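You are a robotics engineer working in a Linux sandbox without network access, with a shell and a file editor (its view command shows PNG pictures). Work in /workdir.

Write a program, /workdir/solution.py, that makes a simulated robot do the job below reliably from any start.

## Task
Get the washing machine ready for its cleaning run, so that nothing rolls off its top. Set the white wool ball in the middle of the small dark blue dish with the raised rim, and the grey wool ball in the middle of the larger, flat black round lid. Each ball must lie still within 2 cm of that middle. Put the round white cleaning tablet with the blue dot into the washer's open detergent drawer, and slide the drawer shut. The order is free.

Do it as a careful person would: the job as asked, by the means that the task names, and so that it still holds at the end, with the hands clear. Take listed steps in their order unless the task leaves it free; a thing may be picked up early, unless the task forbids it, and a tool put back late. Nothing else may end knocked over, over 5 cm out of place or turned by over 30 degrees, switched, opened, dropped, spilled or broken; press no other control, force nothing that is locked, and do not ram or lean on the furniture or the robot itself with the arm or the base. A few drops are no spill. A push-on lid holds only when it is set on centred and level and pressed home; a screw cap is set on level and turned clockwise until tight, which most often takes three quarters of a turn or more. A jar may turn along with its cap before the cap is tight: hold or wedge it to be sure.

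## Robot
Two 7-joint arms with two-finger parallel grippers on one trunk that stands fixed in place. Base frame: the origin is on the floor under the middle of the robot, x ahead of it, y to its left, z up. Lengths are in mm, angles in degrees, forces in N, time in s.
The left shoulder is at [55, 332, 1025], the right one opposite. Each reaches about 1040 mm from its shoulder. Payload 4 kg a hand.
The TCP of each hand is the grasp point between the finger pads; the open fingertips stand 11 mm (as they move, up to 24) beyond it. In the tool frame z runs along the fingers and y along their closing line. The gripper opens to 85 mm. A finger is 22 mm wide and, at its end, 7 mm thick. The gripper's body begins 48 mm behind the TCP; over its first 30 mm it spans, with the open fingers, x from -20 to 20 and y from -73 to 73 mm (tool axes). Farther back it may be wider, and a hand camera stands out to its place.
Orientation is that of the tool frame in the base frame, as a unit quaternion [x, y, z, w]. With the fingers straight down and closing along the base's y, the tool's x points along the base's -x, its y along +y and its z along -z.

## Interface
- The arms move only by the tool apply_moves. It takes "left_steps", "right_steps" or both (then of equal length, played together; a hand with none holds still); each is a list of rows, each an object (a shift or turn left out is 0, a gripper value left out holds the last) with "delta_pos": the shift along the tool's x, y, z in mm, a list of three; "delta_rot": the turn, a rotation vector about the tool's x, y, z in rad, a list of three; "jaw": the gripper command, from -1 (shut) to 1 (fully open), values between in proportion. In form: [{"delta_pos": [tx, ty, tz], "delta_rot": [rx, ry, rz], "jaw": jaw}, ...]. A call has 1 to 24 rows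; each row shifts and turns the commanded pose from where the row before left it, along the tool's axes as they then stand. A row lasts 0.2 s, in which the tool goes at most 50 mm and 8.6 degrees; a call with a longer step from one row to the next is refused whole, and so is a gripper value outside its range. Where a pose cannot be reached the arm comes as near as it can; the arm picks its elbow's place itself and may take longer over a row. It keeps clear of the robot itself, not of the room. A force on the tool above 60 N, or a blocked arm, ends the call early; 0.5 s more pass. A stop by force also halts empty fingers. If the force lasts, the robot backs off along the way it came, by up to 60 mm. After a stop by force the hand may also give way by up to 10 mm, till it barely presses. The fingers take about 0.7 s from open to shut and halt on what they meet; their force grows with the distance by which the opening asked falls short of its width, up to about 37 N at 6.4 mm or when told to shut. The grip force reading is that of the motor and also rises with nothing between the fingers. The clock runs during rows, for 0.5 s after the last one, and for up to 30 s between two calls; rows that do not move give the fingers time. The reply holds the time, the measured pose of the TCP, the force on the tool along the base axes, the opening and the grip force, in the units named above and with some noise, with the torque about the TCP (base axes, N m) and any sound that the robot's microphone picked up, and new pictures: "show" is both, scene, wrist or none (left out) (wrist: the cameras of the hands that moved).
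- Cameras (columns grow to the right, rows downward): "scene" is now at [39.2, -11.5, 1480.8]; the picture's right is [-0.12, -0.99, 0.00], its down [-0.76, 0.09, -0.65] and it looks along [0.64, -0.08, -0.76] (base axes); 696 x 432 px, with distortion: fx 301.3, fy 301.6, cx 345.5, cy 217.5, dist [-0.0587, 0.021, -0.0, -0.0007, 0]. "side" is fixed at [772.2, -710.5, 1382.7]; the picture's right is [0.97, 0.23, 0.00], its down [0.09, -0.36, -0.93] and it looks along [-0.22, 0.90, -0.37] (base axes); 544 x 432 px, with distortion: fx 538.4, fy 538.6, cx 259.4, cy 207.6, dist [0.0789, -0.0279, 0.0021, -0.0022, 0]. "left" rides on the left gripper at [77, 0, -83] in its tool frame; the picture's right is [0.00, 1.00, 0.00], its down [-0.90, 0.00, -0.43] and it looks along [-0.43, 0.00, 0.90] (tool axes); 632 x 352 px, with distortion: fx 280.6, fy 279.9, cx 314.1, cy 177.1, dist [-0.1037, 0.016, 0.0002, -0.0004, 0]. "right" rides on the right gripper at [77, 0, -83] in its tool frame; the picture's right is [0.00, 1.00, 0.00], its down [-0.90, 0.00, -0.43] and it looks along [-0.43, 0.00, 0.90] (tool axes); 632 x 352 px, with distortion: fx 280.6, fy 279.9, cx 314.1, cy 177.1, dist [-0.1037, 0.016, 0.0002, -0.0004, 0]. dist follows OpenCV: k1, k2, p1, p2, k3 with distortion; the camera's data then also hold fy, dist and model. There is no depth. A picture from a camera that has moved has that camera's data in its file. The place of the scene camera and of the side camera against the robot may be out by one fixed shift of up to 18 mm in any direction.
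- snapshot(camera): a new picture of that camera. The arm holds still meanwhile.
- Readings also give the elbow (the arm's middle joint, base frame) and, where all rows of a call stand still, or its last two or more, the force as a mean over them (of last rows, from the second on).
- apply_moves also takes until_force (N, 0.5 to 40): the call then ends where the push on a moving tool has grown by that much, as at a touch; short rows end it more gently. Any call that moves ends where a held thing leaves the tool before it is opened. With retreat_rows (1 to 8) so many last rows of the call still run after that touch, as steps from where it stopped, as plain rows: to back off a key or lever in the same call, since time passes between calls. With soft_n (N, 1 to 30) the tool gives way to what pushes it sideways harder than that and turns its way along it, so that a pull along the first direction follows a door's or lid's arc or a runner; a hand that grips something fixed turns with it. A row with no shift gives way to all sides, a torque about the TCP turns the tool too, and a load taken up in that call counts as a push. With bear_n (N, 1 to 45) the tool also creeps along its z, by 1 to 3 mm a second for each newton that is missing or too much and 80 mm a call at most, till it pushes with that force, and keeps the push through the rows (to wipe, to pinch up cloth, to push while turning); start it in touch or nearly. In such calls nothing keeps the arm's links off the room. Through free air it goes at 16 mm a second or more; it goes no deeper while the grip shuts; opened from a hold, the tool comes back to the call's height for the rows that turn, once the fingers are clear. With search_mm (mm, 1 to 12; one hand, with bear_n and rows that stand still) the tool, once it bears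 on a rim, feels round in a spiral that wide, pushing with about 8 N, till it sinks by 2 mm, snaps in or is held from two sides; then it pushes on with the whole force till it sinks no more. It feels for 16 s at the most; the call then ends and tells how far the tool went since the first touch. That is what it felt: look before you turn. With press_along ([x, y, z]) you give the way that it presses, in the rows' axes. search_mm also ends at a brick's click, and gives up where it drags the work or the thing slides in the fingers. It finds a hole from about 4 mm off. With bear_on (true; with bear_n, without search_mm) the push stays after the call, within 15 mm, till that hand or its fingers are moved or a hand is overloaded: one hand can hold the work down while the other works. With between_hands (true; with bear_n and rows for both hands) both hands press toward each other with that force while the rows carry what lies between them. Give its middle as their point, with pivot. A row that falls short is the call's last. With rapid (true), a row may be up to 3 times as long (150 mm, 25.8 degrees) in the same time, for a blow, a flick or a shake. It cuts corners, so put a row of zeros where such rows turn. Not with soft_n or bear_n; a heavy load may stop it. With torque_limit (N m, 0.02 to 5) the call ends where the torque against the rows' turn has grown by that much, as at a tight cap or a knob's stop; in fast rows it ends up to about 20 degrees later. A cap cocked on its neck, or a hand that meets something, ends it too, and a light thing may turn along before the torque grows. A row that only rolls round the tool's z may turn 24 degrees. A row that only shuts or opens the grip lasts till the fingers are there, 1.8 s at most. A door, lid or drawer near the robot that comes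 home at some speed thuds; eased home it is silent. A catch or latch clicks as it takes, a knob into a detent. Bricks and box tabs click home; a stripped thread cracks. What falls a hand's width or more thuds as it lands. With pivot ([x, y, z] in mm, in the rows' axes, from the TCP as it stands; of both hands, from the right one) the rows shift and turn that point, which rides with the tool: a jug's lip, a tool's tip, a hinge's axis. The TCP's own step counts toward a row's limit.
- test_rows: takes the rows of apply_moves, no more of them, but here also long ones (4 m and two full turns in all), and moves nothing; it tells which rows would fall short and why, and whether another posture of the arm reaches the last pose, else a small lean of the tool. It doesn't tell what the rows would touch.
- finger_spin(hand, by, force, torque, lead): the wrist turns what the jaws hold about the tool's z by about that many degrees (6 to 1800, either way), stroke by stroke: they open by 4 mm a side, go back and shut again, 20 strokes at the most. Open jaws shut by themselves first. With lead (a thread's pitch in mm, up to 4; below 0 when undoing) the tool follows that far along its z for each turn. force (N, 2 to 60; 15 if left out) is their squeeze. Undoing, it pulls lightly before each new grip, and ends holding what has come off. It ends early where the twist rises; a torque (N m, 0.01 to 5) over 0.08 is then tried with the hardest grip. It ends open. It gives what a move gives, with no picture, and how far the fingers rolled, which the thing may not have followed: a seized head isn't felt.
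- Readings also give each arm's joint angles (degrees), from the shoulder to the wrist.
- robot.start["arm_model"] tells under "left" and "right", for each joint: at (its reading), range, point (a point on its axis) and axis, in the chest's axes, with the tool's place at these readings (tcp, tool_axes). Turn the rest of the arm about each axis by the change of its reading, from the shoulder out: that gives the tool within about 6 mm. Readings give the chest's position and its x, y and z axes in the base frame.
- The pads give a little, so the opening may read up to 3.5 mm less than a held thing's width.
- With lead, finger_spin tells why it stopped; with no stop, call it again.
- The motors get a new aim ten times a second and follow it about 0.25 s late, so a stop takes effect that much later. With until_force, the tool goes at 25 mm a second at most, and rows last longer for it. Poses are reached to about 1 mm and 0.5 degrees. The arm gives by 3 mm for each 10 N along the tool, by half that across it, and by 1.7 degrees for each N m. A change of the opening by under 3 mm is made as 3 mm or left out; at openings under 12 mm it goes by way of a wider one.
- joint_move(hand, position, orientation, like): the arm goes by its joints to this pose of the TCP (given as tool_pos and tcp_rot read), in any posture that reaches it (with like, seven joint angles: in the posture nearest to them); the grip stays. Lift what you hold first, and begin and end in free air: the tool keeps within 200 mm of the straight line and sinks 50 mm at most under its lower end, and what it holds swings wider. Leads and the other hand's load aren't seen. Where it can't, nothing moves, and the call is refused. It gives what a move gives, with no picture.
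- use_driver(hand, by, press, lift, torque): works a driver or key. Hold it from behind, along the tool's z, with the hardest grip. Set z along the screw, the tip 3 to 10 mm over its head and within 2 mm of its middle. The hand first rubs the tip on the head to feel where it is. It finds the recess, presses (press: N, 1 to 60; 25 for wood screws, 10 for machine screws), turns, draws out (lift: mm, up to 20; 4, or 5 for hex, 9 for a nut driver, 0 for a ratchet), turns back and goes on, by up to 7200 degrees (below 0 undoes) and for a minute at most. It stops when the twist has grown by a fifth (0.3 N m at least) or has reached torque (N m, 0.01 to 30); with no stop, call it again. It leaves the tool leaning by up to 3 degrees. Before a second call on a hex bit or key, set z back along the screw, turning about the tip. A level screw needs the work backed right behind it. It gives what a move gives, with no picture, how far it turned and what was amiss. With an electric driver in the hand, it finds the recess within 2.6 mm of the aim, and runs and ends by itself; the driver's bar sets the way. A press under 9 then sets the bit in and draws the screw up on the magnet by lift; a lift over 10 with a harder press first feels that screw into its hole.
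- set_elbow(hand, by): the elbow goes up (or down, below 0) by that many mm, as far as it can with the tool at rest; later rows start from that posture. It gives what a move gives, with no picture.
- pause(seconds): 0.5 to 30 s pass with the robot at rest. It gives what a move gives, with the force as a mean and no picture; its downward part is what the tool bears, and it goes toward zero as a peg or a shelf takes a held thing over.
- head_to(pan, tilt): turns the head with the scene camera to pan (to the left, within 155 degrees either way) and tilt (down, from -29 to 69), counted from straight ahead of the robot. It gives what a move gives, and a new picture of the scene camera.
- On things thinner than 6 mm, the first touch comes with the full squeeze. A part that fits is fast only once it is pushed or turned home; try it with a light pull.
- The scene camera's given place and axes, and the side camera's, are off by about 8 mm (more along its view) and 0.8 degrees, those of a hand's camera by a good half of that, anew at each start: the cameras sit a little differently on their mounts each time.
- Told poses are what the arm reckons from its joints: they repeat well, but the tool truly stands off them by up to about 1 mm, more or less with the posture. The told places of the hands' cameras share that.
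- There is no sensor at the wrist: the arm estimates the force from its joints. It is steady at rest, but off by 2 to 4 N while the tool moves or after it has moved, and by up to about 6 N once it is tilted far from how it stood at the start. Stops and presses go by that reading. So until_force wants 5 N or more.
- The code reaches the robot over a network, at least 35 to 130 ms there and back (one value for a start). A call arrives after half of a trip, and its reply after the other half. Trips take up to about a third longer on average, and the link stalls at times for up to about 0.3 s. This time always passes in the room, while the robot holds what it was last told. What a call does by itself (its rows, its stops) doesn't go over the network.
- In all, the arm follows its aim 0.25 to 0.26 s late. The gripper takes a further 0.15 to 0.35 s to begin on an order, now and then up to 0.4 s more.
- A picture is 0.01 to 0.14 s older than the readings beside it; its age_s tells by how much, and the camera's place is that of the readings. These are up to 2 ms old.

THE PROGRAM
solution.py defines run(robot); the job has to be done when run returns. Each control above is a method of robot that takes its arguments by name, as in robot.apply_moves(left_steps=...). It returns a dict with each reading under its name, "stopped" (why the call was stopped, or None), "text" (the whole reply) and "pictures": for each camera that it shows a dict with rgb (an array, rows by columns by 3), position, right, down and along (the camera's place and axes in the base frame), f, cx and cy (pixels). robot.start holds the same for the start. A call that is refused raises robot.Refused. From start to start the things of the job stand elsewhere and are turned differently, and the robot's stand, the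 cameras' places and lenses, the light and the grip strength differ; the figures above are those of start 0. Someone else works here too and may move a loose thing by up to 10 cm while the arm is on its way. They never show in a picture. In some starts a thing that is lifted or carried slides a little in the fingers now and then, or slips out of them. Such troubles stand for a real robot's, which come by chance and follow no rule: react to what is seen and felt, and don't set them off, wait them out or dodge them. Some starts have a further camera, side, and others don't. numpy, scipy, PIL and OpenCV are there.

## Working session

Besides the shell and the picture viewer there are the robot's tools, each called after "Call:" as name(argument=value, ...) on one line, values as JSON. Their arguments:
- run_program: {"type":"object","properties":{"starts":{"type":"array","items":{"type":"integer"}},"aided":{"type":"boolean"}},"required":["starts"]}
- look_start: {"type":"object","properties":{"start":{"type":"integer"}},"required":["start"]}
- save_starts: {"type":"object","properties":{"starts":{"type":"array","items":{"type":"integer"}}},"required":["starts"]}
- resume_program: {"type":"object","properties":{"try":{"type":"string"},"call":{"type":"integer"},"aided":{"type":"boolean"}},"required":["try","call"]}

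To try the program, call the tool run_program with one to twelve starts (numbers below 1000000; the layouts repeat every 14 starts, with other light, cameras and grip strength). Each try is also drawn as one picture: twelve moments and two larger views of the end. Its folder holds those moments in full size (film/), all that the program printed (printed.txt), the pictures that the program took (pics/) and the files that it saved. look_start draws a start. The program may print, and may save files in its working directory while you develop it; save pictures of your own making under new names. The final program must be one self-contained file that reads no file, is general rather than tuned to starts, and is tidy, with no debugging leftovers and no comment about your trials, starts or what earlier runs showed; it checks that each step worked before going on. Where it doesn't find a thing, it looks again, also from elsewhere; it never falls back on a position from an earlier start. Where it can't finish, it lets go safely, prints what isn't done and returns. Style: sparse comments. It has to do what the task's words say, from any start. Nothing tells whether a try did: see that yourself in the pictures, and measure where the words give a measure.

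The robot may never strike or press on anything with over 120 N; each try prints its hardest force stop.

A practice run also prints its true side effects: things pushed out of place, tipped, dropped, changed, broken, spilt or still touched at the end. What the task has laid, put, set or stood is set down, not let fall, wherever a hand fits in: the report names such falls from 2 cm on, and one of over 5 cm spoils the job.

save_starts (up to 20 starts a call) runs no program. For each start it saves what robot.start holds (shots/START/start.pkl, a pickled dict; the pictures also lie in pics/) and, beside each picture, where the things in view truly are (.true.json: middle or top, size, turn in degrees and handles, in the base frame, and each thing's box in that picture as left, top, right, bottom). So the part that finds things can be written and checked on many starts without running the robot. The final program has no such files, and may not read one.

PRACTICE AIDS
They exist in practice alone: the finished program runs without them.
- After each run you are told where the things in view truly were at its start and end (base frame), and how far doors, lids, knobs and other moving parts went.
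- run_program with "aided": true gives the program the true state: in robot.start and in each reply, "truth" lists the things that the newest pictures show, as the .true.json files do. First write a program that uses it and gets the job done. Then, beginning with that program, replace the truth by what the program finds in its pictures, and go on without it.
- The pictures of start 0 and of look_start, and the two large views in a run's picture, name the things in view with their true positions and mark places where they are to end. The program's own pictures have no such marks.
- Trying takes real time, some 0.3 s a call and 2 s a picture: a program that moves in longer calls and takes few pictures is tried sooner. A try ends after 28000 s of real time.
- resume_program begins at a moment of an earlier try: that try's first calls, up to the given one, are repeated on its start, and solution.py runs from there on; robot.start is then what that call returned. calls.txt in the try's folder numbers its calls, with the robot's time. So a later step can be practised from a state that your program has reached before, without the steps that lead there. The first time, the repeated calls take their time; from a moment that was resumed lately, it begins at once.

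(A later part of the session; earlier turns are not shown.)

Call:
run_program(starts=[77,81,72], aided=true)

```text
start 77: the program ran to its end; ended at 343 s after 193 calls; force stops 0; side effects: none; picture: runs/037_start77/film.png
truly, at the start (base frame, mm): dryer ball middle [924.0, -170.0, 1003.0], turned -77.0 degrees; soap coaster middle [800.0, -30.0, 979.0], turned -114.0 degrees; dryer ball middle [797.0, 141.0, 1003.0], turned -98.0 degrees; black lid middle [539.0, 185.0, 976.0], turned -3.0 degrees; washer cleaning tablet middle [565.0, -62.0, 979.0], turned -42.0 degrees; detergent drawer top [470.0, 177.0, 868.0], turned 0.0 degrees; detergent drawer middle [395.0, 177.0, 894.0], slid to 125.0 (shut 0.0, open 170.0); washer start button middle [439.0, -282.0, 881.0], slid to -0.0 (shut 0.0, open 4.0)
truly, at the end (base frame, mm): dryer ball middle [802.0, -29.0, 1007.0], turned -42.0 degrees; soap coaster middle [799.0, -28.0, 979.0], turned -114.0 degrees; dryer ball middle [539.0, 186.0, 1015.0], turned -99.0 degrees; black lid middle [539.0, 185.0, 976.0], turned -3.0 degrees; washer cleaning tablet middle [533.0, 176.0, 876.0], turned -10.0 degrees; detergent drawer middle [520.0, 177.0, 894.0], slid to 0.0 (shut 0.0, open 170.0); washer start button middle [439.0, -282.0, 881.0], slid to -0.0 (shut 0.0, open 4.0)
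truly, parts that move: detergent drawer slides from 0 (shut) to 170 (open) mm: 125 at the start, -0 to 125 on the way, 0 at the end; washer start button slides from 0 (shut) to 4 (open) mm: -0 at the start, -0 to -0 on the way, -0 at the end; stain spray trigger turns from 0 (shut) to 20 (open) degrees: -0 at the start, -0 to -0 on the way, -0 at the end; wash program dial turns from 0 (shut) to 200 (open) degrees: 50 at the start, 50 to 50 on the way, 50 at the end; washer power button slides from 0 (shut) to 4 (open) mm: -0 at the start, -0 to -0 on the way, -0 at the end; washer hot valve turns from 0 (shut) to 90 (open) degrees: 90 at the start, 90 to 90 on the way, 90 at the end; washer cold valve turns from 0 (shut) to 90 (open) degrees: 90 at the start, 90 to 90 on the way, 90 at the end; washer door turns from 0 (shut) to 125 (open) degrees: 4.5 at the start, 4.5 to 4.5 on the way, 4.5 at the end
() clutter 2788 2890 {'dish': [803.0, -30.0], 'lid': [540.0, 184.0], 'tablet': [565.0, -62.0], 'white ball': [926.0, -171.0], 'grey ball': [799.0, 142.0]}
('grey ball',) clutter 2890 2720 {'dish': [803.0, -30.0], 'lid': [540.0, 185.0], 'white ball': [925.0, -171.0], 'grey ball': [799.0, 142.0]}
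('white ball',) clutter 2720 2789 {'dish': [803.0, -30.0], 'lid': [540.0, 185.0], 'white ball': [926.0, -171.0], 'grey ball': [539.0, 186.0]}
The washer is ready.

start 81: the program ran to its end; ended at 334 s after 195 calls; force stops 0; side effects: none; picture: runs/037_start81/film.png
truly, at the start (base frame, mm): dryer ball middle [974.0, -77.0, 1003.0], turned 83.0 degrees; soap coaster middle [806.0, -83.0, 979.0], turned 176.0 degrees; dryer ball middle [759.0, 187.0, 1003.0], turned -16.0 degrees; black lid middle [597.0, 158.0, 976.0], turned -130.0 degrees; washer cleaning tablet middle [536.0, -351.0, 979.0], turned -126.0 degrees; detergent drawer top [470.0, 177.0, 868.0], turned 0.0 degrees; detergent drawer middle [395.0, 177.0, 894.0], slid to 125.0 (shut 0.0, open 170.0); wash program dial middle [441.0, -57.0, 911.0], turned to 50.0 degrees (shut 0.0, open 200.0); washer power button middle [439.0, -217.0, 881.0], slid to -0.0 (shut 0.0, open 4.0); stain spray middle [690.0, -180.0, 1083.0], turned -110.0 degrees; washer start button middle [439.0, -282.0, 881.0], slid to -0.0 (shut 0.0, open 4.0)
truly, at the end (base frame, mm): dryer ball middle [808.0, -81.0, 1007.0], turned 61.0 degrees; soap coaster middle [806.0, -83.0, 979.0], turned 176.0 degrees; dryer ball middle [596.0, 160.0, 1015.0], turned -21.0 degrees; black lid middle [597.0, 159.0, 976.0], turned -130.0 degrees; washer cleaning tablet middle [533.0, 176.0, 876.0], turned -63.0 degrees; detergent drawer middle [520.0, 177.0, 894.0], slid to 0.0 (shut 0.0, open 170.0); washer start button middle [439.0, -282.0, 881.0], slid to -0.0 (shut 0.0, open 4.0)
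truly, parts that move: detergent drawer slides from 0 (shut) to 170 (open) mm: 125 at the start, -0 to 125 on the way, 0 at the end; wash program dial turns from 0 (shut) to 200 (open) degrees: 50 at the start, 50 to 50 on the way, 50 at the end; washer power button slides from 0 (shut) to 4 (open) mm: -0 at the start, -0 to -0 on the way, -0 at the end; washer start button slides from 0 (shut) to 4 (open) mm: -0 at the start, -0 to -0 on the way, -0 at the end; stain spray trigger turns from 0 (shut) to 20 (open) degrees: -0 at the start, -0 to -0 on the way, -0 at the end; washer hot valve turns from 0 (shut) to 90 (open) degrees: 90 at the start, 90 to 90 on the way, 90 at the end; washer cold valve turns from 0 (shut) to 90 (open) degrees: 90 at the start, 90 to 90 on the way, 90 at the end; washer door turns from 0 (shut) to 125 (open) degrees: 4.5 at the start, 4.5 to 4.5 on the way, 4.5 at the end
() clutter 2713 2789 {'dish': [807.0, -84.0], 'lid': [597.0, 159.0], 'tablet': [536.0, -350.0], 'white ball': [966.0, -76.0], 'grey ball': [758.0, 187.0]}
('grey ball',) clutter 2789 2813 {'dish': [807.0, -84.0], 'lid': [597.0, 159.0], 'white ball': [966.0, -77.0], 'grey ball': [758.0, 187.0]}
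('white ball',) clutter 2813 2837 {'dish': [807.0, -84.0], 'lid': [597.0, 161.0], 'white ball': [966.0, -77.0], 'grey ball': [595.0, 161.0]}
The washer is ready.

start 72: the program ran to its end; ended at 337 s after 196 calls; force stops 0; side effects: none; picture: runs/037_start72/film.png
truly, at the start (base frame, mm): dryer ball middle [937.0, -27.0, 1003.0], turned -119.0 degrees; soap coaster middle [542.0, -2.0, 979.0], turned 84.0 degrees; dryer ball middle [961.0, 195.0, 1003.0], turned 33.0 degrees; black lid middle [555.0, 235.0, 976.0], turned 1.0 degrees; washer cleaning tablet middle [537.0, -207.0, 979.0], turned 121.0 degrees; detergent drawer top [470.0, 227.0, 868.0], turned 0.0 degrees; detergent drawer middle [395.0, 227.0, 894.0], slid to 125.0 (shut 0.0, open 170.0); wash program dial middle [441.0, -7.0, 911.0], turned to 50.0 degrees (shut 0.0, open 200.0); stain spray trigger middle [701.0, -100.0, 1150.0], turned to -0.0 degrees (shut 0.0, open 20.0); washer power button middle [439.0, -167.0, 881.0], slid to -0.0 (shut 0.0, open 4.0); stain spray middle [690.0, -130.0, 1083.0], turned -110.0 degrees; washer start button middle [439.0, -232.0, 881.0], slid to -0.0 (shut 0.0, open 4.0)
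truly, at the end (base frame, mm): dryer ball middle [543.0, -2.0, 1007.0], turned -74.0 degrees; soap coaster middle [542.0, -2.0, 979.0], turned 84.0 degrees; dryer ball middle [554.0, 235.0, 1015.0], turned 34.0 degrees; black lid middle [555.0, 235.0, 976.0], turned 1.0 degrees; washer cleaning tablet middle [532.0, 229.0, 876.0], turned 166.0 degrees; detergent drawer middle [520.0, 227.0, 894.0], slid to 0.0 (shut 0.0, open 170.0)
truly, parts that move: detergent drawer slides from 0 (shut) to 170 (open) mm: 125 at the start, -0 to 125 on the way, 0 at the end; wash program dial turns from 0 (shut) to 200 (open) degrees: 50 at the start, 50 to 50 on the way, 50 at the end; stain spray trigger turns from 0 (shut) to 20 (open) degrees: -0 at the start, -0 to -0 on the way, -0 at the end; washer power button slides from 0 (shut) to 4 (open) mm: -0 at the start, -0 to -0 on the way, -0 at the end; washer start button slides from 0 (shut) to 4 (open) mm: -0 at the start, -0 to -0 on the way, -0 at the end; washer hot valve turns from 0 (shut) to 90 (open) degrees: 90 at the start, 90 to 90 on the way, 90 at the end; washer cold valve turns from 0 (shut) to 90 (open) degrees: 90 at the start, 90 to 90 on the way, 90 at the end; washer door turns from 0 (shut) to 125 (open) degrees: 4.5 at the start, 4.5 to 4.5 on the way, 4.5 at the end
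() clutter 2596 2859 {'dish': [543.0, -1.0], 'lid': [556.0, 235.0], 'tablet': [537.0, -206.0], 'white ball': [937.0, -26.0], 'grey ball': [962.0, 197.0]}
('grey ball',) clutter 2859 2810 {'dish': [543.0, -1.0], 'lid': [556.0, 235.0], 'white ball': [937.0, -27.0], 'grey ball': [963.0, 196.0]}
('white ball',) clutter 2810 2848 {'dish': [543.0, -1.0], 'lid': [556.0, 236.0], 'white ball': [939.0, -26.0], 'grey ball': [554.0, 235.0]}
The washer is ready.
```

```bash
cd /workdir; cp dev/final.py solution.py; wc -l solution.py
```

```text
1282 solution.py
```

Call:
run_program(starts=[700000,700002,700003,700004,700005,700006,700007,700009,700010,700011,700012,700013], aided=false)

```text
start 700000: the program ran to its end; ended at 184 s after 101 calls; force stops 0; side effects: none; picture: runs/038_start700000/film.png
truly, at the start (base frame, mm): dryer ball middle [829.0, 166.0, 1003.0], turned 116.0 degrees; soap coaster middle [548.0, -26.0, 979.0], turned 173.0 degrees; dryer ball middle [729.0, 246.0, 1003.0], turned -171.0 degrees; black lid middle [562.0, 257.0, 976.0], turned 132.0 degrees; washer cleaning tablet middle [523.0, -276.0, 979.0], turned -6.0 degrees; detergent drawer top [470.0, 227.0, 868.0], turned 0.0 degrees; detergent drawer middle [395.0, 227.0, 894.0], slid to 125.0 (shut 0.0, open 170.0); wash program dial middle [441.0, -7.0, 911.0], turned to 50.0 degrees (shut 0.0, open 200.0); stain spray trigger middle [701.0, -100.0, 1150.0], turned to -0.0 degrees (shut 0.0, open 20.0); washer power button middle [439.0, -167.0, 881.0], slid to -0.0 (shut 0.0, open 4.0); stain spray middle [690.0, -130.0, 1083.0], turned -110.0 degrees; washer start button middle [439.0, -232.0, 881.0], slid to -0.0 (shut 0.0, open 4.0)
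truly, at the end (base frame, mm): dryer ball middle [546.0, -26.0, 1007.0], turned 91.0 degrees; soap coaster middle [548.0, -24.0, 979.0], turned 173.0 degrees; dryer ball middle [558.0, 260.0, 1015.0], turned -172.0 degrees; black lid middle [562.0, 257.0, 976.0], turned 132.0 degrees; washer cleaning tablet middle [532.0, 231.0, 876.0], turned 46.0 degrees; detergent drawer middle [520.0, 227.0, 894.0], slid to -0.0 (shut 0.0, open 170.0)
truly, parts that move: detergent drawer slides from 0 (shut) to 170 (open) mm: 125 at the start, -0 to 125 on the way, -0 at the end; wash program dial turns from 0 (shut) to 200 (open) degrees: 50 at the start, 50 to 50 on the way, 50 at the end; stain spray trigger turns from 0 (shut) to 20 (open) degrees: -0 at the start, -0 to -0 on the way, -0 at the end; washer power button slides from 0 (shut) to 4 (open) mm: -0 at the start, -0 to -0 on the way, -0 at the end; washer start button slides from 0 (shut) to 4 (open) mm: -0 at the start, -0 to -0 on the way, -0 at the end; washer door turns from 0 (shut) to 125 (open) degrees: 4.5 at the start, 4.5 to 4.5 on the way, 4.5 at the end; washer hot valve turns from 0 (shut) to 90 (open) degrees: 90 at the start, 90 to 90 on the way, 90 at the end; washer cold valve turns from 0 (shut) to 90 (open) degrees: 90 at the start, 90 to 90 on the way, 90 at the end
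The washer is ready.

start 700002: the program ran to its end; ended at 190 s after 105 calls; force stops 0; side effects: none; picture: runs/038_start700002/film.png
truly, at the start (base frame, mm): dryer ball middle [937.0, -27.0, 1003.0], turned -119.0 degrees; soap coaster middle [542.0, -2.0, 979.0], turned 84.0 degrees; dryer ball middle [961.0, 195.0, 1003.0], turned 33.0 degrees; black lid middle [555.0, 235.0, 976.0], turned 1.0 degrees; washer cleaning tablet middle [537.0, -207.0, 979.0], turned 121.0 degrees; detergent drawer top [470.0, 227.0, 868.0], turned 0.0 degrees; detergent drawer middle [395.0, 227.0, 894.0], slid to 125.0 (shut 0.0, open 170.0); wash program dial middle [441.0, -7.0, 911.0], turned to 50.0 degrees (shut 0.0, open 200.0); washer power button middle [439.0, -167.0, 881.0], slid to -0.0 (shut 0.0, open 4.0); stain spray middle [690.0, -130.0, 1083.0], turned -110.0 degrees; washer start button middle [439.0, -232.0, 881.0], slid to -0.0 (shut 0.0, open 4.0)
truly, at the end (base frame, mm): dryer ball middle [542.0, -1.0, 1007.0], turned -130.0 degrees; soap coaster middle [542.0, -2.0, 979.0], turned 84.0 degrees; dryer ball middle [557.0, 235.0, 1015.0], turned 34.0 degrees; black lid middle [555.0, 235.0, 976.0], turned 2.0 degrees; washer cleaning tablet middle [532.0, 228.0, 876.0], turned 167.0 degrees; detergent drawer middle [520.0, 227.0, 894.0], slid to -0.0 (shut 0.0, open 170.0)
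truly, parts that move: detergent drawer slides from 0 (shut) to 170 (open) mm: 125 at the start, -0 to 125 on the way, -0 at the end; wash program dial turns from 0 (shut) to 200 (open) degrees: 50 at the start, 50 to 50 on the way, 50 at the end; washer power button slides from 0 (shut) to 4 (open) mm: -0 at the start, -0 to -0 on the way, -0 at the end; washer start button slides from 0 (shut) to 4 (open) mm: -0 at the start, -0 to -0 on the way, -0 at the end; stain spray trigger turns from 0 (shut) to 20 (open) degrees: -0 at the start, -0 to -0 on the way, -0 at the end; washer door turns from 0 (shut) to 125 (open) degrees: 4.5 at the start, 4.5 to 4.5 on the way, 4.5 at the end; washer hot valve turns from 0 (shut) to 90 (open) degrees: 90 at the start, 90 to 90 on the way, 90 at the end; washer cold valve turns from 0 (shut) to 90 (open) degrees: 90 at the start, 90 to 90 on the way, 90 at the end
The washer is ready.

start 700003: the program ran to its end; ended at 183 s after 100 calls; force stops 0; side effects: none; picture: runs/038_start700003/film.png
truly, at the start (base frame, mm): dryer ball middle [803.0, -101.0, 1003.0], turned -45.0 degrees; soap coaster middle [560.0, -34.0, 979.0], turned 4.0 degrees; dryer ball middle [779.0, 229.0, 1003.0], turned -130.0 degrees; black lid middle [626.0, 199.0, 976.0], turned -175.0 degrees; washer cleaning tablet middle [556.0, -167.0, 979.0], turned -73.0 degrees; detergent drawer top [470.0, 177.0, 868.0], turned 0.0 degrees; detergent drawer middle [395.0, 177.0, 894.0], slid to 125.0 (shut 0.0, open 170.0); wash program dial middle [441.0, -57.0, 911.0], turned to 50.0 degrees (shut 0.0, open 200.0); washer power button middle [439.0, -217.0, 881.0], slid to -0.0 (shut 0.0, open 4.0); stain spray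 trigger middle [701.0, -150.0, 1150.0], turned to -0.0 degrees (shut 0.0, open 20.0); stain spray middle [690.0, -180.0, 1083.0], turned -110.0 degrees; washer start button middle [439.0, -282.0, 881.0], slid to -0.0 (shut 0.0, open 4.0)
truly, at the end (base frame, mm): dryer ball middle [560.0, -32.0, 1007.0], turned -19.0 degrees; soap coaster middle [560.0, -34.0, 979.0], turned 4.0 degrees; dryer ball middle [625.0, 200.0, 1015.0], turned -144.0 degrees; black lid middle [626.0, 199.0, 976.0], turned -175.0 degrees; washer cleaning tablet middle [532.0, 179.0, 876.0], turned -30.0 degrees; detergent drawer middle [520.0, 177.0, 894.0], slid to 0.0 (shut 0.0, open 170.0); washer start button middle [439.0, -282.0, 881.0], slid to -0.0 (shut 0.0, open 4.0)
truly, parts that move: detergent drawer slides from 0 (shut) to 170 (open) mm: 125 at the start, -0 to 125 on the way, 0 at the end; wash program dial turns from 0 (shut) to 200 (open) degrees: 50 at the start, 50 to 50 on the way, 50 at the end; washer power button slides from 0 (shut) to 4 (open) mm: -0 at the start, -0 to -0 on the way, -0 at the end; stain spray trigger turns from 0 (shut) to 20 (open) degrees: -0 at the start, -0 to -0 on the way, -0 at the end; washer start button slides from 0 (shut) to 4 (open) mm: -0 at the start, -0 to -0 on the way, -0 at the end; washer door turns from 0 (shut) to 125 (open) degrees: 4.5 at the start, 4.5 to 4.5 on the way, 4.5 at the end; washer hot valve turns from 0 (shut) to 90 (open) degrees: 90 at the start, 90 to 90 on the way, 90 at the end; washer cold valve turns from 0 (shut) to 90 (open) degrees: 90 at the start, 90 to 90 on the way, 90 at the end
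The washer is ready.

start 700004: the program ran to its end; ended at 193 s after 108 calls; force stops 0; side effects: none; picture: runs/038_start700004/film.png
truly, at the start (base frame, mm): dryer ball middle [892.0, -153.0, 1003.0], turned 80.0 degrees; soap coaster middle [520.0, -77.0, 979.0], turned -169.0 degrees; dryer ball middle [813.0, 120.0, 1003.0], turned -78.0 degrees; black lid middle [557.0, 217.0, 976.0], turned -75.0 degrees; washer cleaning tablet middle [543.0, -344.0, 979.0], turned -150.0 degrees; detergent drawer top [470.0, 177.0, 868.0], turned 0.0 degrees; detergent drawer middle [395.0, 177.0, 894.0], slid to 125.0 (shut 0.0, open 170.0); wash program dial middle [441.0, -57.0, 911.0], turned to 50.0 degrees (shut 0.0, open 200.0); washer power button middle [439.0, -217.0, 881.0], slid to -0.0 (shut 0.0, open 4.0); stain spray trigger middle [701.0, -150.0, 1150.0], turned to -0.0 degrees (shut 0.0, open 20.0); stain spray middle [690.0, -180.0, 1083.0], turned -110.0 degrees; washer start button middle [439.0, -282.0, 881.0], slid to -0.0 (shut 0.0, open 4.0)
truly, at the end (base frame, mm): dryer ball middle [519.0, -76.0, 1007.0], turned 137.0 degrees; soap coaster middle [520.0, -77.0, 979.0], turned -169.0 degrees; dryer ball middle [557.0, 219.0, 1015.0], turned -75.0 degrees; black lid middle [557.0, 217.0, 976.0], turned -75.0 degrees; washer cleaning tablet middle [532.0, 178.0, 876.0], turned -88.0 degrees; detergent drawer middle [520.0, 177.0, 894.0], slid to 0.0 (shut 0.0, open 170.0); washer start button middle [439.0, -282.0, 881.0], slid to -0.0 (shut 0.0, open 4.0)
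truly, parts that move: detergent drawer slides from 0 (shut) to 170 (open) mm: 125 at the start, -0 to 125 on the way, 0 at the end; wash program dial turns from 0 (shut) to 200 (open) degrees: 50 at the start, 50 to 50 on the way, 50 at the end; washer power button slides from 0 (shut) to 4 (open) mm: -0 at the start, -0 to -0 on the way, -0 at the end; stain spray trigger turns from 0 (shut) to 20 (open) degrees: -0 at the start, -0 to -0 on the way, -0 at the end; washer start button slides from 0 (shut) to 4 (open) mm: -0 at the start, -0 to -0 on the way, -0 at the end; washer door turns from 0 (shut) to 125 (open) degrees: 4.5 at the start, 4.5 to 4.5 on the way, 4.5 at the end; washer hot valve turns from 0 (shut) to 90 (open) degrees: 90 at the start, 90 to 90 on the way, 90 at the end; washer cold valve turns from 0 (shut) to 90 (open) degrees: 90 at the start, 90 to 90 on the way, 90 at the end
The washer is ready.

start 700005: the program ran to its end; ended at 191 s after 102 calls; force stops 0; side effects: none; picture: runs/038_start700005/film.png
truly, at the start (base frame, mm): dryer ball middle [959.0, -5.0, 1003.0], turned -90.0 degrees; soap coaster middle [578.0, -68.0, 979.0], turned 2.0 degrees; dryer ball middle [790.0, 238.0, 1003.0], turned 165.0 degrees; black lid middle [615.0, 178.0, 976.0], turned -160.0 degrees; washer cleaning tablet middle [594.0, -351.0, 979.0], turned -85.0 degrees; detergent drawer top [520.0, 177.0, 868.0], turned 0.0 degrees; detergent drawer middle [445.0, 177.0, 894.0], slid to 125.0 (shut 0.0, open 170.0); wash program dial middle [491.0, -57.0, 911.0], turned to 50.0 degrees (shut 0.0, open 200.0); washer power button middle [489.0, -217.0, 881.0], slid to -0.0 (shut 0.0, open 4.0); washer start button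 middle [489.0, -282.0, 881.0], slid to -0.0 (shut 0.0, open 4.0); stain spray middle [740.0, -180.0, 1083.0], turned -110.0 degrees
truly, at the end (base frame, mm): dryer ball middle [579.0, -68.0, 1007.0], turned -112.0 degrees; soap coaster middle [575.0, -69.0, 979.0], turned 2.0 degrees; dryer ball middle [614.0, 178.0, 1015.0], turned 132.0 degrees; black lid middle [615.0, 181.0, 976.0], turned -161.0 degrees; washer cleaning tablet middle [582.0, 178.0, 876.0], turned -21.0 degrees; detergent drawer middle [570.0, 177.0, 894.0], slid to -0.0 (shut 0.0, open 170.0); washer start button middle [489.0, -282.0, 881.0], slid to -0.0 (shut 0.0, open 4.0)
truly, parts that move: detergent drawer slides from 0 (shut) to 170 (open) mm: 125 at the start, -0 to 125 on the way, -0 at the end; wash program dial turns from 0 (shut) to 200 (open) degrees: 50 at the start, 50 to 50 on the way, 50 at the end; washer power button slides from 0 (shut) to 4 (open) mm: -0 at the start, -0 to -0 on the way, -0 at the end; washer start button slides from 0 (shut) to 4 (open) mm: -0 at the start, -0 to -0 on the way, -0 at the end; stain spray trigger turns from 0 (shut) to 20 (open) degrees: -0 at the start, -0 to -0 on the way, -0 at the end; washer door turns from 0 (shut) to 125 (open) degrees: 4.5 at the start, 4.5 to 4.5 on the way, 4.5 at the end; washer hot valve turns from 0 (shut) to 90 (open) degrees: 90 at the start, 90 to 90 on the way, 90 at the end; washer cold valve turns from 0 (shut) to 90 (open) degrees: 90 at the start, 90 to 90 on the way, 90 at the end
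The washer is ready.

start 700006: the program ran to its end; ended at 177 s after 101 calls; force stops 0; side effects: none; picture: runs/038_start700006/film.png
truly, at the start (base frame, mm): dryer ball middle [867.0, 171.0, 1003.0], turned -86.0 degrees; soap coaster middle [579.0, -1.0, 979.0], turned 101.0 degrees; dryer ball middle [802.0, 282.0, 1003.0], turned -115.0 degrees; black lid middle [610.0, 259.0, 976.0], turned 112.0 degrees; washer cleaning tablet middle [609.0, -293.0, 979.0], turned -65.0 degrees; detergent drawer top [520.0, 227.0, 868.0], turned 0.0 degrees; detergent drawer middle [445.0, 227.0, 894.0], slid to 125.0 (shut 0.0, open 170.0); wash program dial middle [491.0, -7.0, 911.0], turned to 50.0 degrees (shut 0.0, open 200.0); washer power button middle [489.0, -167.0, 881.0], slid to -0.0 (shut 0.0, open 4.0); washer start button middle [489.0, -232.0, 881.0], slid to -0.0 (shut 0.0, open 4.0); stain spray trigger middle [751.0, -100.0, 1150.0], turned to -0.0 degrees (shut 0.0, open 20.0); stain spray middle [740.0, -130.0, 1083.0], turned -110.0 degrees
truly, at the end (base frame, mm): dryer ball middle [577.0, -2.0, 1007.0], turned -108.0 degrees; soap coaster middle [578.0, 1.0, 979.0], turned 101.0 degrees; dryer ball middle [608.0, 259.0, 1015.0], turned -128.0 degrees; black lid middle [610.0, 262.0, 976.0], turned 112.0 degrees; washer cleaning tablet middle [578.0, 228.0, 876.0], turned -8.0 degrees; detergent drawer middle [570.0, 227.0, 894.0], slid to 0.0 (shut 0.0, open 170.0)
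truly, parts that move: detergent drawer slides from 0 (shut) to 170 (open) mm: 125 at the start, -0 to 125 on the way, 0 at the end; wash program dial turns from 0 (shut) to 200 (open) degrees: 50 at the start, 50 to 50 on the way, 50 at the end; washer power button slides from 0 (shut) to 4 (open) mm: -0 at the start, -0 to -0 on the way, -0 at the end; washer start button slides from 0 (shut) to 4 (open) mm: -0 at the start, -0 to -0 on the way, -0 at the end; stain spray trigger turns from 0 (shut) to 20 (open) degrees: -0 at the start, -0 to -0 on the way, -0 at the end; washer door turns from 0 (shut) to 125 (open) degrees: 4.5 at the start, 4.5 to 4.5 on the way, 4.5 at the end; washer hot valve turns from 0 (shut) to 90 (open) degrees: 90 at the start, 90 to 90 on the way, 90 at the end; washer cold valve turns from 0 (shut) to 90 (open) degrees: 90 at the start, 90 to 90 on the way, 90 at the end
The washer is ready.

start 700007: the program ran to its end; ended at 196 s after 101 calls; force stops 0; side effects: none; picture: runs/038_start700007/film.png
truly, at the start (base frame, mm): dryer ball middle [924.0, -170.0, 1003.0], turned -77.0 degrees; soap coaster middle [800.0, -30.0, 979.0], turned -114.0 degrees; dryer ball middle [797.0, 141.0, 1003.0], turned -98.0 degrees; black lid middle [539.0, 185.0, 976.0], turned -3.0 degrees; washer cleaning tablet middle [565.0, -62.0, 979.0], turned -42.0 degrees; detergent drawer top [470.0, 177.0, 868.0], turned 0.0 degrees; detergent drawer middle [395.0, 177.0, 894.0], slid to 125.0 (shut 0.0, open 170.0); wash program dial middle [441.0, -57.0, 911.0], turned to 50.0 degrees (shut 0.0, open 200.0); washer power button middle [439.0, -217.0, 881.0], slid to -0.0 (shut 0.0, open 4.0); stain spray trigger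 middle [701.0, -150.0, 1150.0], turned to -0.0 degrees (shut 0.0, open 20.0); washer start button middle [439.0, -282.0, 881.0], slid to -0.0 (shut 0.0, open 4.0); stain spray middle [690.0, -180.0, 1083.0], turned -110.0 degrees
truly, at the end (base frame, mm): dryer ball middle [799.0, -29.0, 1007.0], turned -54.0 degrees; soap coaster middle [800.0, -30.0, 979.0], turned -114.0 degrees; dryer ball middle [538.0, 186.0, 1015.0], turned -99.0 degrees; black lid middle [539.0, 185.0, 976.0], turned -3.0 degrees; washer cleaning tablet middle [533.0, 178.0, 876.0], turned -10.0 degrees; detergent drawer middle [520.0, 177.0, 894.0], slid to -0.0 (shut 0.0, open 170.0); washer start button middle [439.0, -282.0, 881.0], slid to -0.0 (shut 0.0, open 4.0)
truly, parts that move: detergent drawer slides from 0 (shut) to 170 (open) mm: 125 at the start, -0 to 125 on the way, -0 at the end; wash program dial turns from 0 (shut) to 200 (open) degrees: 50 at the start, 50 to 50 on the way, 50 at the end; washer power button slides from 0 (shut) to 4 (open) mm: -0 at the start, -0 to -0 on the way, -0 at the end; stain spray trigger turns from 0 (shut) to 20 (open) degrees: -0 at the start, -0 to -0 on the way, -0 at the end; washer start button slides from 0 (shut) to 4 (open) mm: -0 at the start, -0 to -0 on the way, -0 at the end; washer door turns from 0 (shut) to 125 (open) degrees: 4.5 at the start, 4.5 to 4.5 on the way, 4.5 at the end; washer hot valve turns from 0 (shut) to 90 (open) degrees: 90 at the start, 90 to 90 on the way, 90 at the end; washer cold valve turns from 0 (shut) to 90 (open) degrees: 90 at the start, 90 to 90 on the way, 90 at the end
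The washer is ready.

start 700009: the program ran to its end; ended at 190 s after 102 calls; force stops 0; side effects: none; picture: runs/038_start700009/film.png
truly, at the start (base frame, mm): dryer ball middle [858.0, 135.0, 1003.0], turned 150.0 degrees; soap coaster middle [547.0, -28.0, 979.0], turned 173.0 degrees; dryer ball middle [783.0, 259.0, 1003.0], turned -135.0 degrees; black lid middle [578.0, 212.0, 976.0], turned 145.0 degrees; washer cleaning tablet middle [545.0, -212.0, 979.0], turned -109.0 degrees; detergent drawer top [470.0, 227.0, 868.0], turned 0.0 degrees; detergent drawer middle [395.0, 227.0, 894.0], slid to 125.0 (shut 0.0, open 170.0); stain spray trigger middle [701.0, -100.0, 1150.0], turned to -0.0 degrees (shut 0.0, open 20.0); wash program dial middle [441.0, -7.0, 911.0], turned to 50.0 degrees (shut 0.0, open 200.0); stain spray middle [690.0, -130.0, 1083.0], turned -110.0 degrees; washer power button middle [439.0, -167.0, 881.0], slid to -0.0 (shut 0.0, open 4.0); washer start button middle [439.0, -232.0, 881.0], slid to -0.0 (shut 0.0, open 4.0); white pressing cloth middle [736.0, -252.0, 995.0], its own corners [[705.0, -411.0, 937.0], [802.0, -261.0, 970.0], [815.0, -106.0, 971.0], [594.0, -184.0, 971.0]], 51% lying open
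truly, at the end (base frame, mm): dryer ball middle [546.0, -27.0, 1007.0], turned 127.0 degrees; soap coaster middle [547.0, -28.0, 979.0], turned 173.0 degrees; dryer ball middle [576.0, 213.0, 1015.0], turned -142.0 degrees; black lid middle [578.0, 212.0, 976.0], turned 145.0 degrees; washer cleaning tablet middle [531.0, 229.0, 876.0], turned -57.0 degrees; detergent drawer middle [520.0, 227.0, 894.0], slid to 0.0 (shut 0.0, open 170.0)
truly, parts that move: detergent drawer slides from 0 (shut) to 170 (open) mm: 125 at the start, -0 to 125 on the way, 0 at the end; stain spray trigger turns from 0 (shut) to 20 (open) degrees: -0 at the start, -0 to -0 on the way, -0 at the end; wash program dial turns from 0 (shut) to 200 (open) degrees: 50 at the start, 50 to 50 on the way, 50 at the end; washer power button slides from 0 (shut) to 4 (open) mm: -0 at the start, -0 to -0 on the way, -0 at the end; washer start button slides from 0 (shut) to 4 (open) mm: -0 at the start, -0 to -0 on the way, -0 at the end; washer door turns from 0 (shut) to 125 (open) degrees: 4.5 at the start, 4.5 to 4.5 on the way, 4.5 at the end; washer hot valve turns from 0 (shut) to 90 (open) degrees: 90 at the start, 90 to 90 on the way, 90 at the end; washer cold valve turns from 0 (shut) to 90 (open) degrees: 90 at the start, 90 to 90 on the way, 90 at the end
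The washer is ready.

start 700010: the program ran to its end; ended at 180 s after 100 calls; force stops 0; side effects: none; picture: runs/038_start700010/film.png
truly, at the start (base frame, mm): dryer ball middle [911.0, -30.0, 1003.0], turned -68.0 degrees; soap coaster middle [616.0, -55.0, 979.0], turned -180.0 degrees; dryer ball middle [889.0, 120.0, 1003.0], turned -153.0 degrees; black lid middle [648.0, 142.0, 976.0], turned -150.0 degrees; washer cleaning tablet middle [569.0, -212.0, 979.0], turned 157.0 degrees; detergent drawer top [520.0, 127.0, 868.0], turned 0.0 degrees; detergent drawer middle [445.0, 127.0, 894.0], slid to 125.0 (shut 0.0, open 170.0); wash program dial middle [491.0, -107.0, 911.0], turned to 50.0 degrees (shut 0.0, open 200.0); washer power button middle [489.0, -267.0, 881.0], slid to -0.0 (shut 0.0, open 4.0); washer start button middle [489.0, -332.0, 881.0], slid to -0.0 (shut 0.0, open 4.0); stain spray trigger middle [751.0, -200.0, 1150.0], turned to -0.0 degrees (shut 0.0, open 20.0); stain spray middle [740.0, -230.0, 1083.0], turned -110.0 degrees
truly, at the end (base frame, mm): dryer ball middle [616.0, -59.0, 1007.0], turned -97.0 degrees; soap coaster middle [615.0, -56.0, 979.0], turned -180.0 degrees; dryer ball middle [647.0, 141.0, 1015.0], turned -155.0 degrees; black lid middle [648.0, 142.0, 976.0], turned -150.0 degrees; washer cleaning tablet middle [581.0, 128.0, 876.0], turned -156.0 degrees; detergent drawer middle [570.0, 127.0, 894.0], slid to 0.0 (shut 0.0, open 170.0); washer start button middle [489.0, -332.0, 881.0], slid to -0.0 (shut 0.0, open 4.0); washer power button middle [489.0, -267.0, 881.0], slid to -0.0 (shut 0.0, open 4.0)
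truly, parts that move: detergent drawer slides from 0 (shut) to 170 (open) mm: 125 at the start, -0 to 125 on the way, 0 at the end; wash program dial turns from 0 (shut) to 200 (open) degrees: 50 at the start, 50 to 50 on the way, 50 at the end; washer power button slides from 0 (shut) to 4 (open) mm: -0 at the start, -0 to -0 on the way, -0 at the end; washer start button slides from 0 (shut) to 4 (open) mm: -0 at the start, -0 to -0 on the way, -0 at the end; stain spray trigger turns from 0 (shut) to 20 (open) degrees: -0 at the start, -0 to -0 on the way, -0 at the end; washer door turns from 0 (shut) to 125 (open) degrees: 4.5 at the start, 4.5 to 4.5 on the way, 4.5 at the end; washer hot valve turns from 0 (shut) to 90 (open) degrees: 90 at the start, 90 to 90 on the way, 90 at the end; washer cold valve turns from 0 (shut) to 90 (open) degrees: 90 at the start, 90 to 90 on the way, 90 at the end
The washer is ready.

start 700011: the program ran to its end; ended at 203 s after 105 calls; force stops 0; side effects: none; picture: runs/038_start700011/film.png
truly, at the start (base frame, mm): dryer ball middle [974.0, -77.0, 1003.0], turned 83.0 degrees; soap coaster middle [806.0, -83.0, 979.0], turned 176.0 degrees; dryer ball middle [759.0, 187.0, 1003.0], turned -16.0 degrees; black lid middle [597.0, 158.0, 976.0], turned -130.0 degrees; washer cleaning tablet middle [536.0, -351.0, 979.0], turned -126.0 degrees; detergent drawer top [470.0, 177.0, 868.0], turned 0.0 degrees; detergent drawer middle [395.0, 177.0, 894.0], slid to 125.0 (shut 0.0, open 170.0); wash program dial middle [441.0, -57.0, 911.0], turned to 50.0 degrees (shut 0.0, open 200.0); washer power button middle [439.0, -217.0, 881.0], slid to -0.0 (shut 0.0, open 4.0); stain spray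 trigger middle [701.0, -150.0, 1150.0], turned to -0.0 degrees (shut 0.0, open 20.0); washer start button middle [439.0, -282.0, 881.0], slid to -0.0 (shut 0.0, open 4.0); stain spray middle [690.0, -180.0, 1083.0], turned -110.0 degrees
truly, at the end (base frame, mm): dryer ball middle [804.0, -83.0, 1007.0], turned 60.0 degrees; soap coaster middle [806.0, -83.0, 979.0], turned 176.0 degrees; dryer ball middle [597.0, 160.0, 1015.0], turned -21.0 degrees; black lid middle [596.0, 157.0, 976.0], turned -130.0 degrees; washer cleaning tablet middle [535.0, 179.0, 876.0], turned -63.0 degrees; detergent drawer middle [520.0, 177.0, 894.0], slid to -0.0 (shut 0.0, open 170.0); washer start button middle [439.0, -282.0, 881.0], slid to -0.0 (shut 0.0, open 4.0)
truly, parts that move: detergent drawer slides from 0 (shut) to 170 (open) mm: 125 at the start, -0 to 125 on the way, -0 at the end; wash program dial turns from 0 (shut) to 200 (open) degrees: 50 at the start, 50 to 50 on the way, 50 at the end; washer power button slides from 0 (shut) to 4 (open) mm: -0 at the start, -0 to -0 on the way, -0 at the end; stain spray trigger turns from 0 (shut) to 20 (open) degrees: -0 at the start, -0 to -0 on the way, -0 at the end; washer start button slides from 0 (shut) to 4 (open) mm: -0 at the start, -0 to -0 on the way, -0 at the end; washer door turns from 0 (shut) to 125 (open) degrees: 4.5 at the start, 4.5 to 4.5 on the way, 4.5 at the end; washer hot valve turns from 0 (shut) to 90 (open) degrees: 90 at the start, 90 to 90 on the way, 90 at the end; washer cold valve turns from 0 (shut) to 90 (open) degrees: 90 at the start, 90 to 90 on the way, 90 at the end
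The washer is ready.

start 700012: the program ran to its end; ended at 189 s after 102 calls; force stops 0; side effects: none; picture: runs/038_start700012/film.png
truly, at the start (base frame, mm): dryer ball middle [789.0, -34.0, 1003.0], turned -174.0 degrees; soap coaster middle [539.0, -66.0, 979.0], turned 133.0 degrees; dryer ball middle [808.0, 113.0, 1003.0], turned -51.0 degrees; black lid middle [597.0, 216.0, 976.0], turned -109.0 degrees; washer cleaning tablet middle [508.0, -215.0, 979.0], turned -25.0 degrees; detergent drawer top [470.0, 177.0, 868.0], turned 0.0 degrees; detergent drawer middle [395.0, 177.0, 894.0], slid to 125.0 (shut 0.0, open 170.0); wash program dial middle [441.0, -57.0, 911.0], turned to 50.0 degrees (shut 0.0, open 200.0); washer power button middle [439.0, -217.0, 881.0], slid to -0.0 (shut 0.0, open 4.0); stain spray middle [690.0, -180.0, 1083.0], turned -110.0 degrees; washer start button middle [439.0, -282.0, 881.0], slid to -0.0 (shut 0.0, open 4.0)
truly, at the end (base frame, mm): dryer ball middle [538.0, -65.0, 1007.0], turned 175.0 degrees; soap coaster middle [539.0, -66.0, 979.0], turned 134.0 degrees; dryer ball middle [597.0, 216.0, 1015.0], turned -47.0 degrees; black lid middle [596.0, 213.0, 976.0], turned -109.0 degrees; washer cleaning tablet middle [533.0, 178.0, 876.0], turned 21.0 degrees; detergent drawer middle [520.0, 177.0, 894.0], slid to -0.0 (shut 0.0, open 170.0); washer start button middle [439.0, -282.0, 881.0], slid to -0.0 (shut 0.0, open 4.0)
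truly, parts that move: detergent drawer slides from 0 (shut) to 170 (open) mm: 125 at the start, -0 to 125 on the way, -0 at the end; wash program dial turns from 0 (shut) to 200 (open) degrees: 50 at the start, 50 to 50 on the way, 50 at the end; washer power button slides from 0 (shut) to 4 (open) mm: -0 at the start, -0 to -0 on the way, -0 at the end; washer start button slides from 0 (shut) to 4 (open) mm: -0 at the start, -0 to -0 on the way, -0 at the end; stain spray trigger turns from 0 (shut) to 20 (open) degrees: -0 at the start, -0 to -0 on the way, -0 at the end; washer door turns from 0 (shut) to 125 (open) degrees: 4.5 at the start, 4.5 to 4.5 on the way, 4.5 at the end; washer hot valve turns from 0 (shut) to 90 (open) degrees: 90 at the start, 90 to 90 on the way, 90 at the end; washer cold valve turns from 0 (shut) to 90 (open) degrees: 90 at the start, 90 to 90 on the way, 90 at the end
The washer is ready.

start 700013: the program ran to its end; ended at 186 s after 100 calls; force stops 0; side effects: none; picture: runs/038_start700013/film.png
truly, at the start (base frame, mm): dryer ball middle [799.0, -30.0, 1003.0], turned -43.0 degrees; soap coaster middle [528.0, -3.0, 979.0], turned 178.0 degrees; dryer ball middle [776.0, 188.0, 1003.0], turned 113.0 degrees; black lid middle [575.0, 166.0, 976.0], turned -166.0 degrees; washer cleaning tablet middle [557.0, -120.0, 979.0], turned -171.0 degrees; detergent drawer top [470.0, 227.0, 868.0], turned 0.0 degrees; detergent drawer middle [395.0, 227.0, 894.0], slid to 125.0 (shut 0.0, open 170.0); wash program dial middle [441.0, -7.0, 911.0], turned to 50.0 degrees (shut 0.0, open 200.0); washer power button middle [439.0, -167.0, 881.0], slid to -0.0 (shut 0.0, open 4.0); stain spray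 trigger middle [701.0, -100.0, 1150.0], turned to -0.0 degrees (shut 0.0, open 20.0); washer start button middle [439.0, -232.0, 881.0], slid to -0.0 (shut 0.0, open 4.0); stain spray middle [690.0, -130.0, 1083.0], turned -110.0 degrees
truly, at the end (base frame, mm): dryer ball middle [524.0, 2.0, 1007.0], turned -23.0 degrees; soap coaster middle [525.0, -5.0, 979.0], turned 179.0 degrees; dryer ball middle [573.0, 166.0, 1015.0], turned 107.0 degrees; black lid middle [575.0, 165.0, 976.0], turned -166.0 degrees; washer cleaning tablet middle [532.0, 227.0, 876.0], turned -133.0 degrees; detergent drawer middle [520.0, 227.0, 894.0], slid to 0.0 (shut 0.0, open 170.0)
truly, parts that move: detergent drawer slides from 0 (shut) to 170 (open) mm: 125 at the start, -0 to 125 on the way, 0 at the end; wash program dial turns from 0 (shut) to 200 (open) degrees: 50 at the start, 50 to 50 on the way, 50 at the end; washer power button slides from 0 (shut) to 4 (open) mm: -0 at the start, -0 to -0 on the way, -0 at the end; stain spray trigger turns from 0 (shut) to 20 (open) degrees: -0 at the start, -0 to -0 on the way, -0 at the end; washer start button slides from 0 (shut) to 4 (open) mm: -0 at the start, -0 to -0 on the way, -0 at the end; washer door turns from 0 (shut) to 125 (open) degrees: 4.5 at the start, 4.5 to 4.5 on the way, 4.5 at the end; washer hot valve turns from 0 (shut) to 90 (open) degrees: 90 at the start, 90 to 90 on the way, 90 at the end; washer cold valve turns from 0 (shut) to 90 (open) degrees: 90 at the start, 90 to 90 on the way, 90 at the end
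The washer is ready.
```

```bash
cd /workdir; cmp solution.py runs/038_start700013/solution.py && cmp solution.py dev/final.py && echo "solution.py is the version just run"; grep -nE "truth|open\(|pickle|NOTES|imwrite" solution.py; awk 'length>120' solution.py | wc -l; cat runs/031_*/printed.txt runs/038_*/printed.txt | sort | uniq -c
```

```text
solution.py is the version just run
0
     18 The washer is ready.
```

View /workdir/runs/038_start700013/film.png

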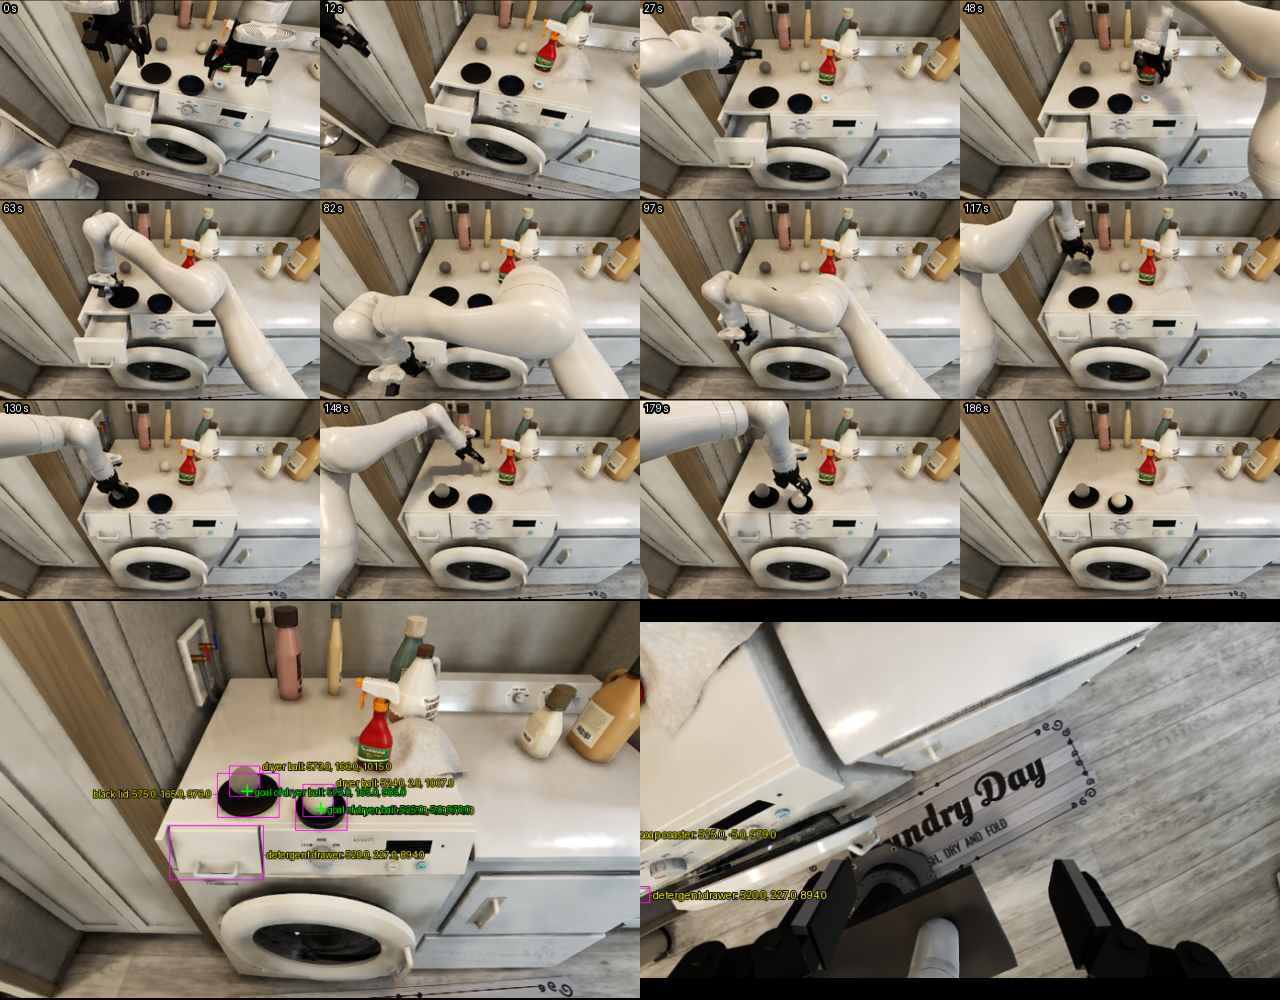

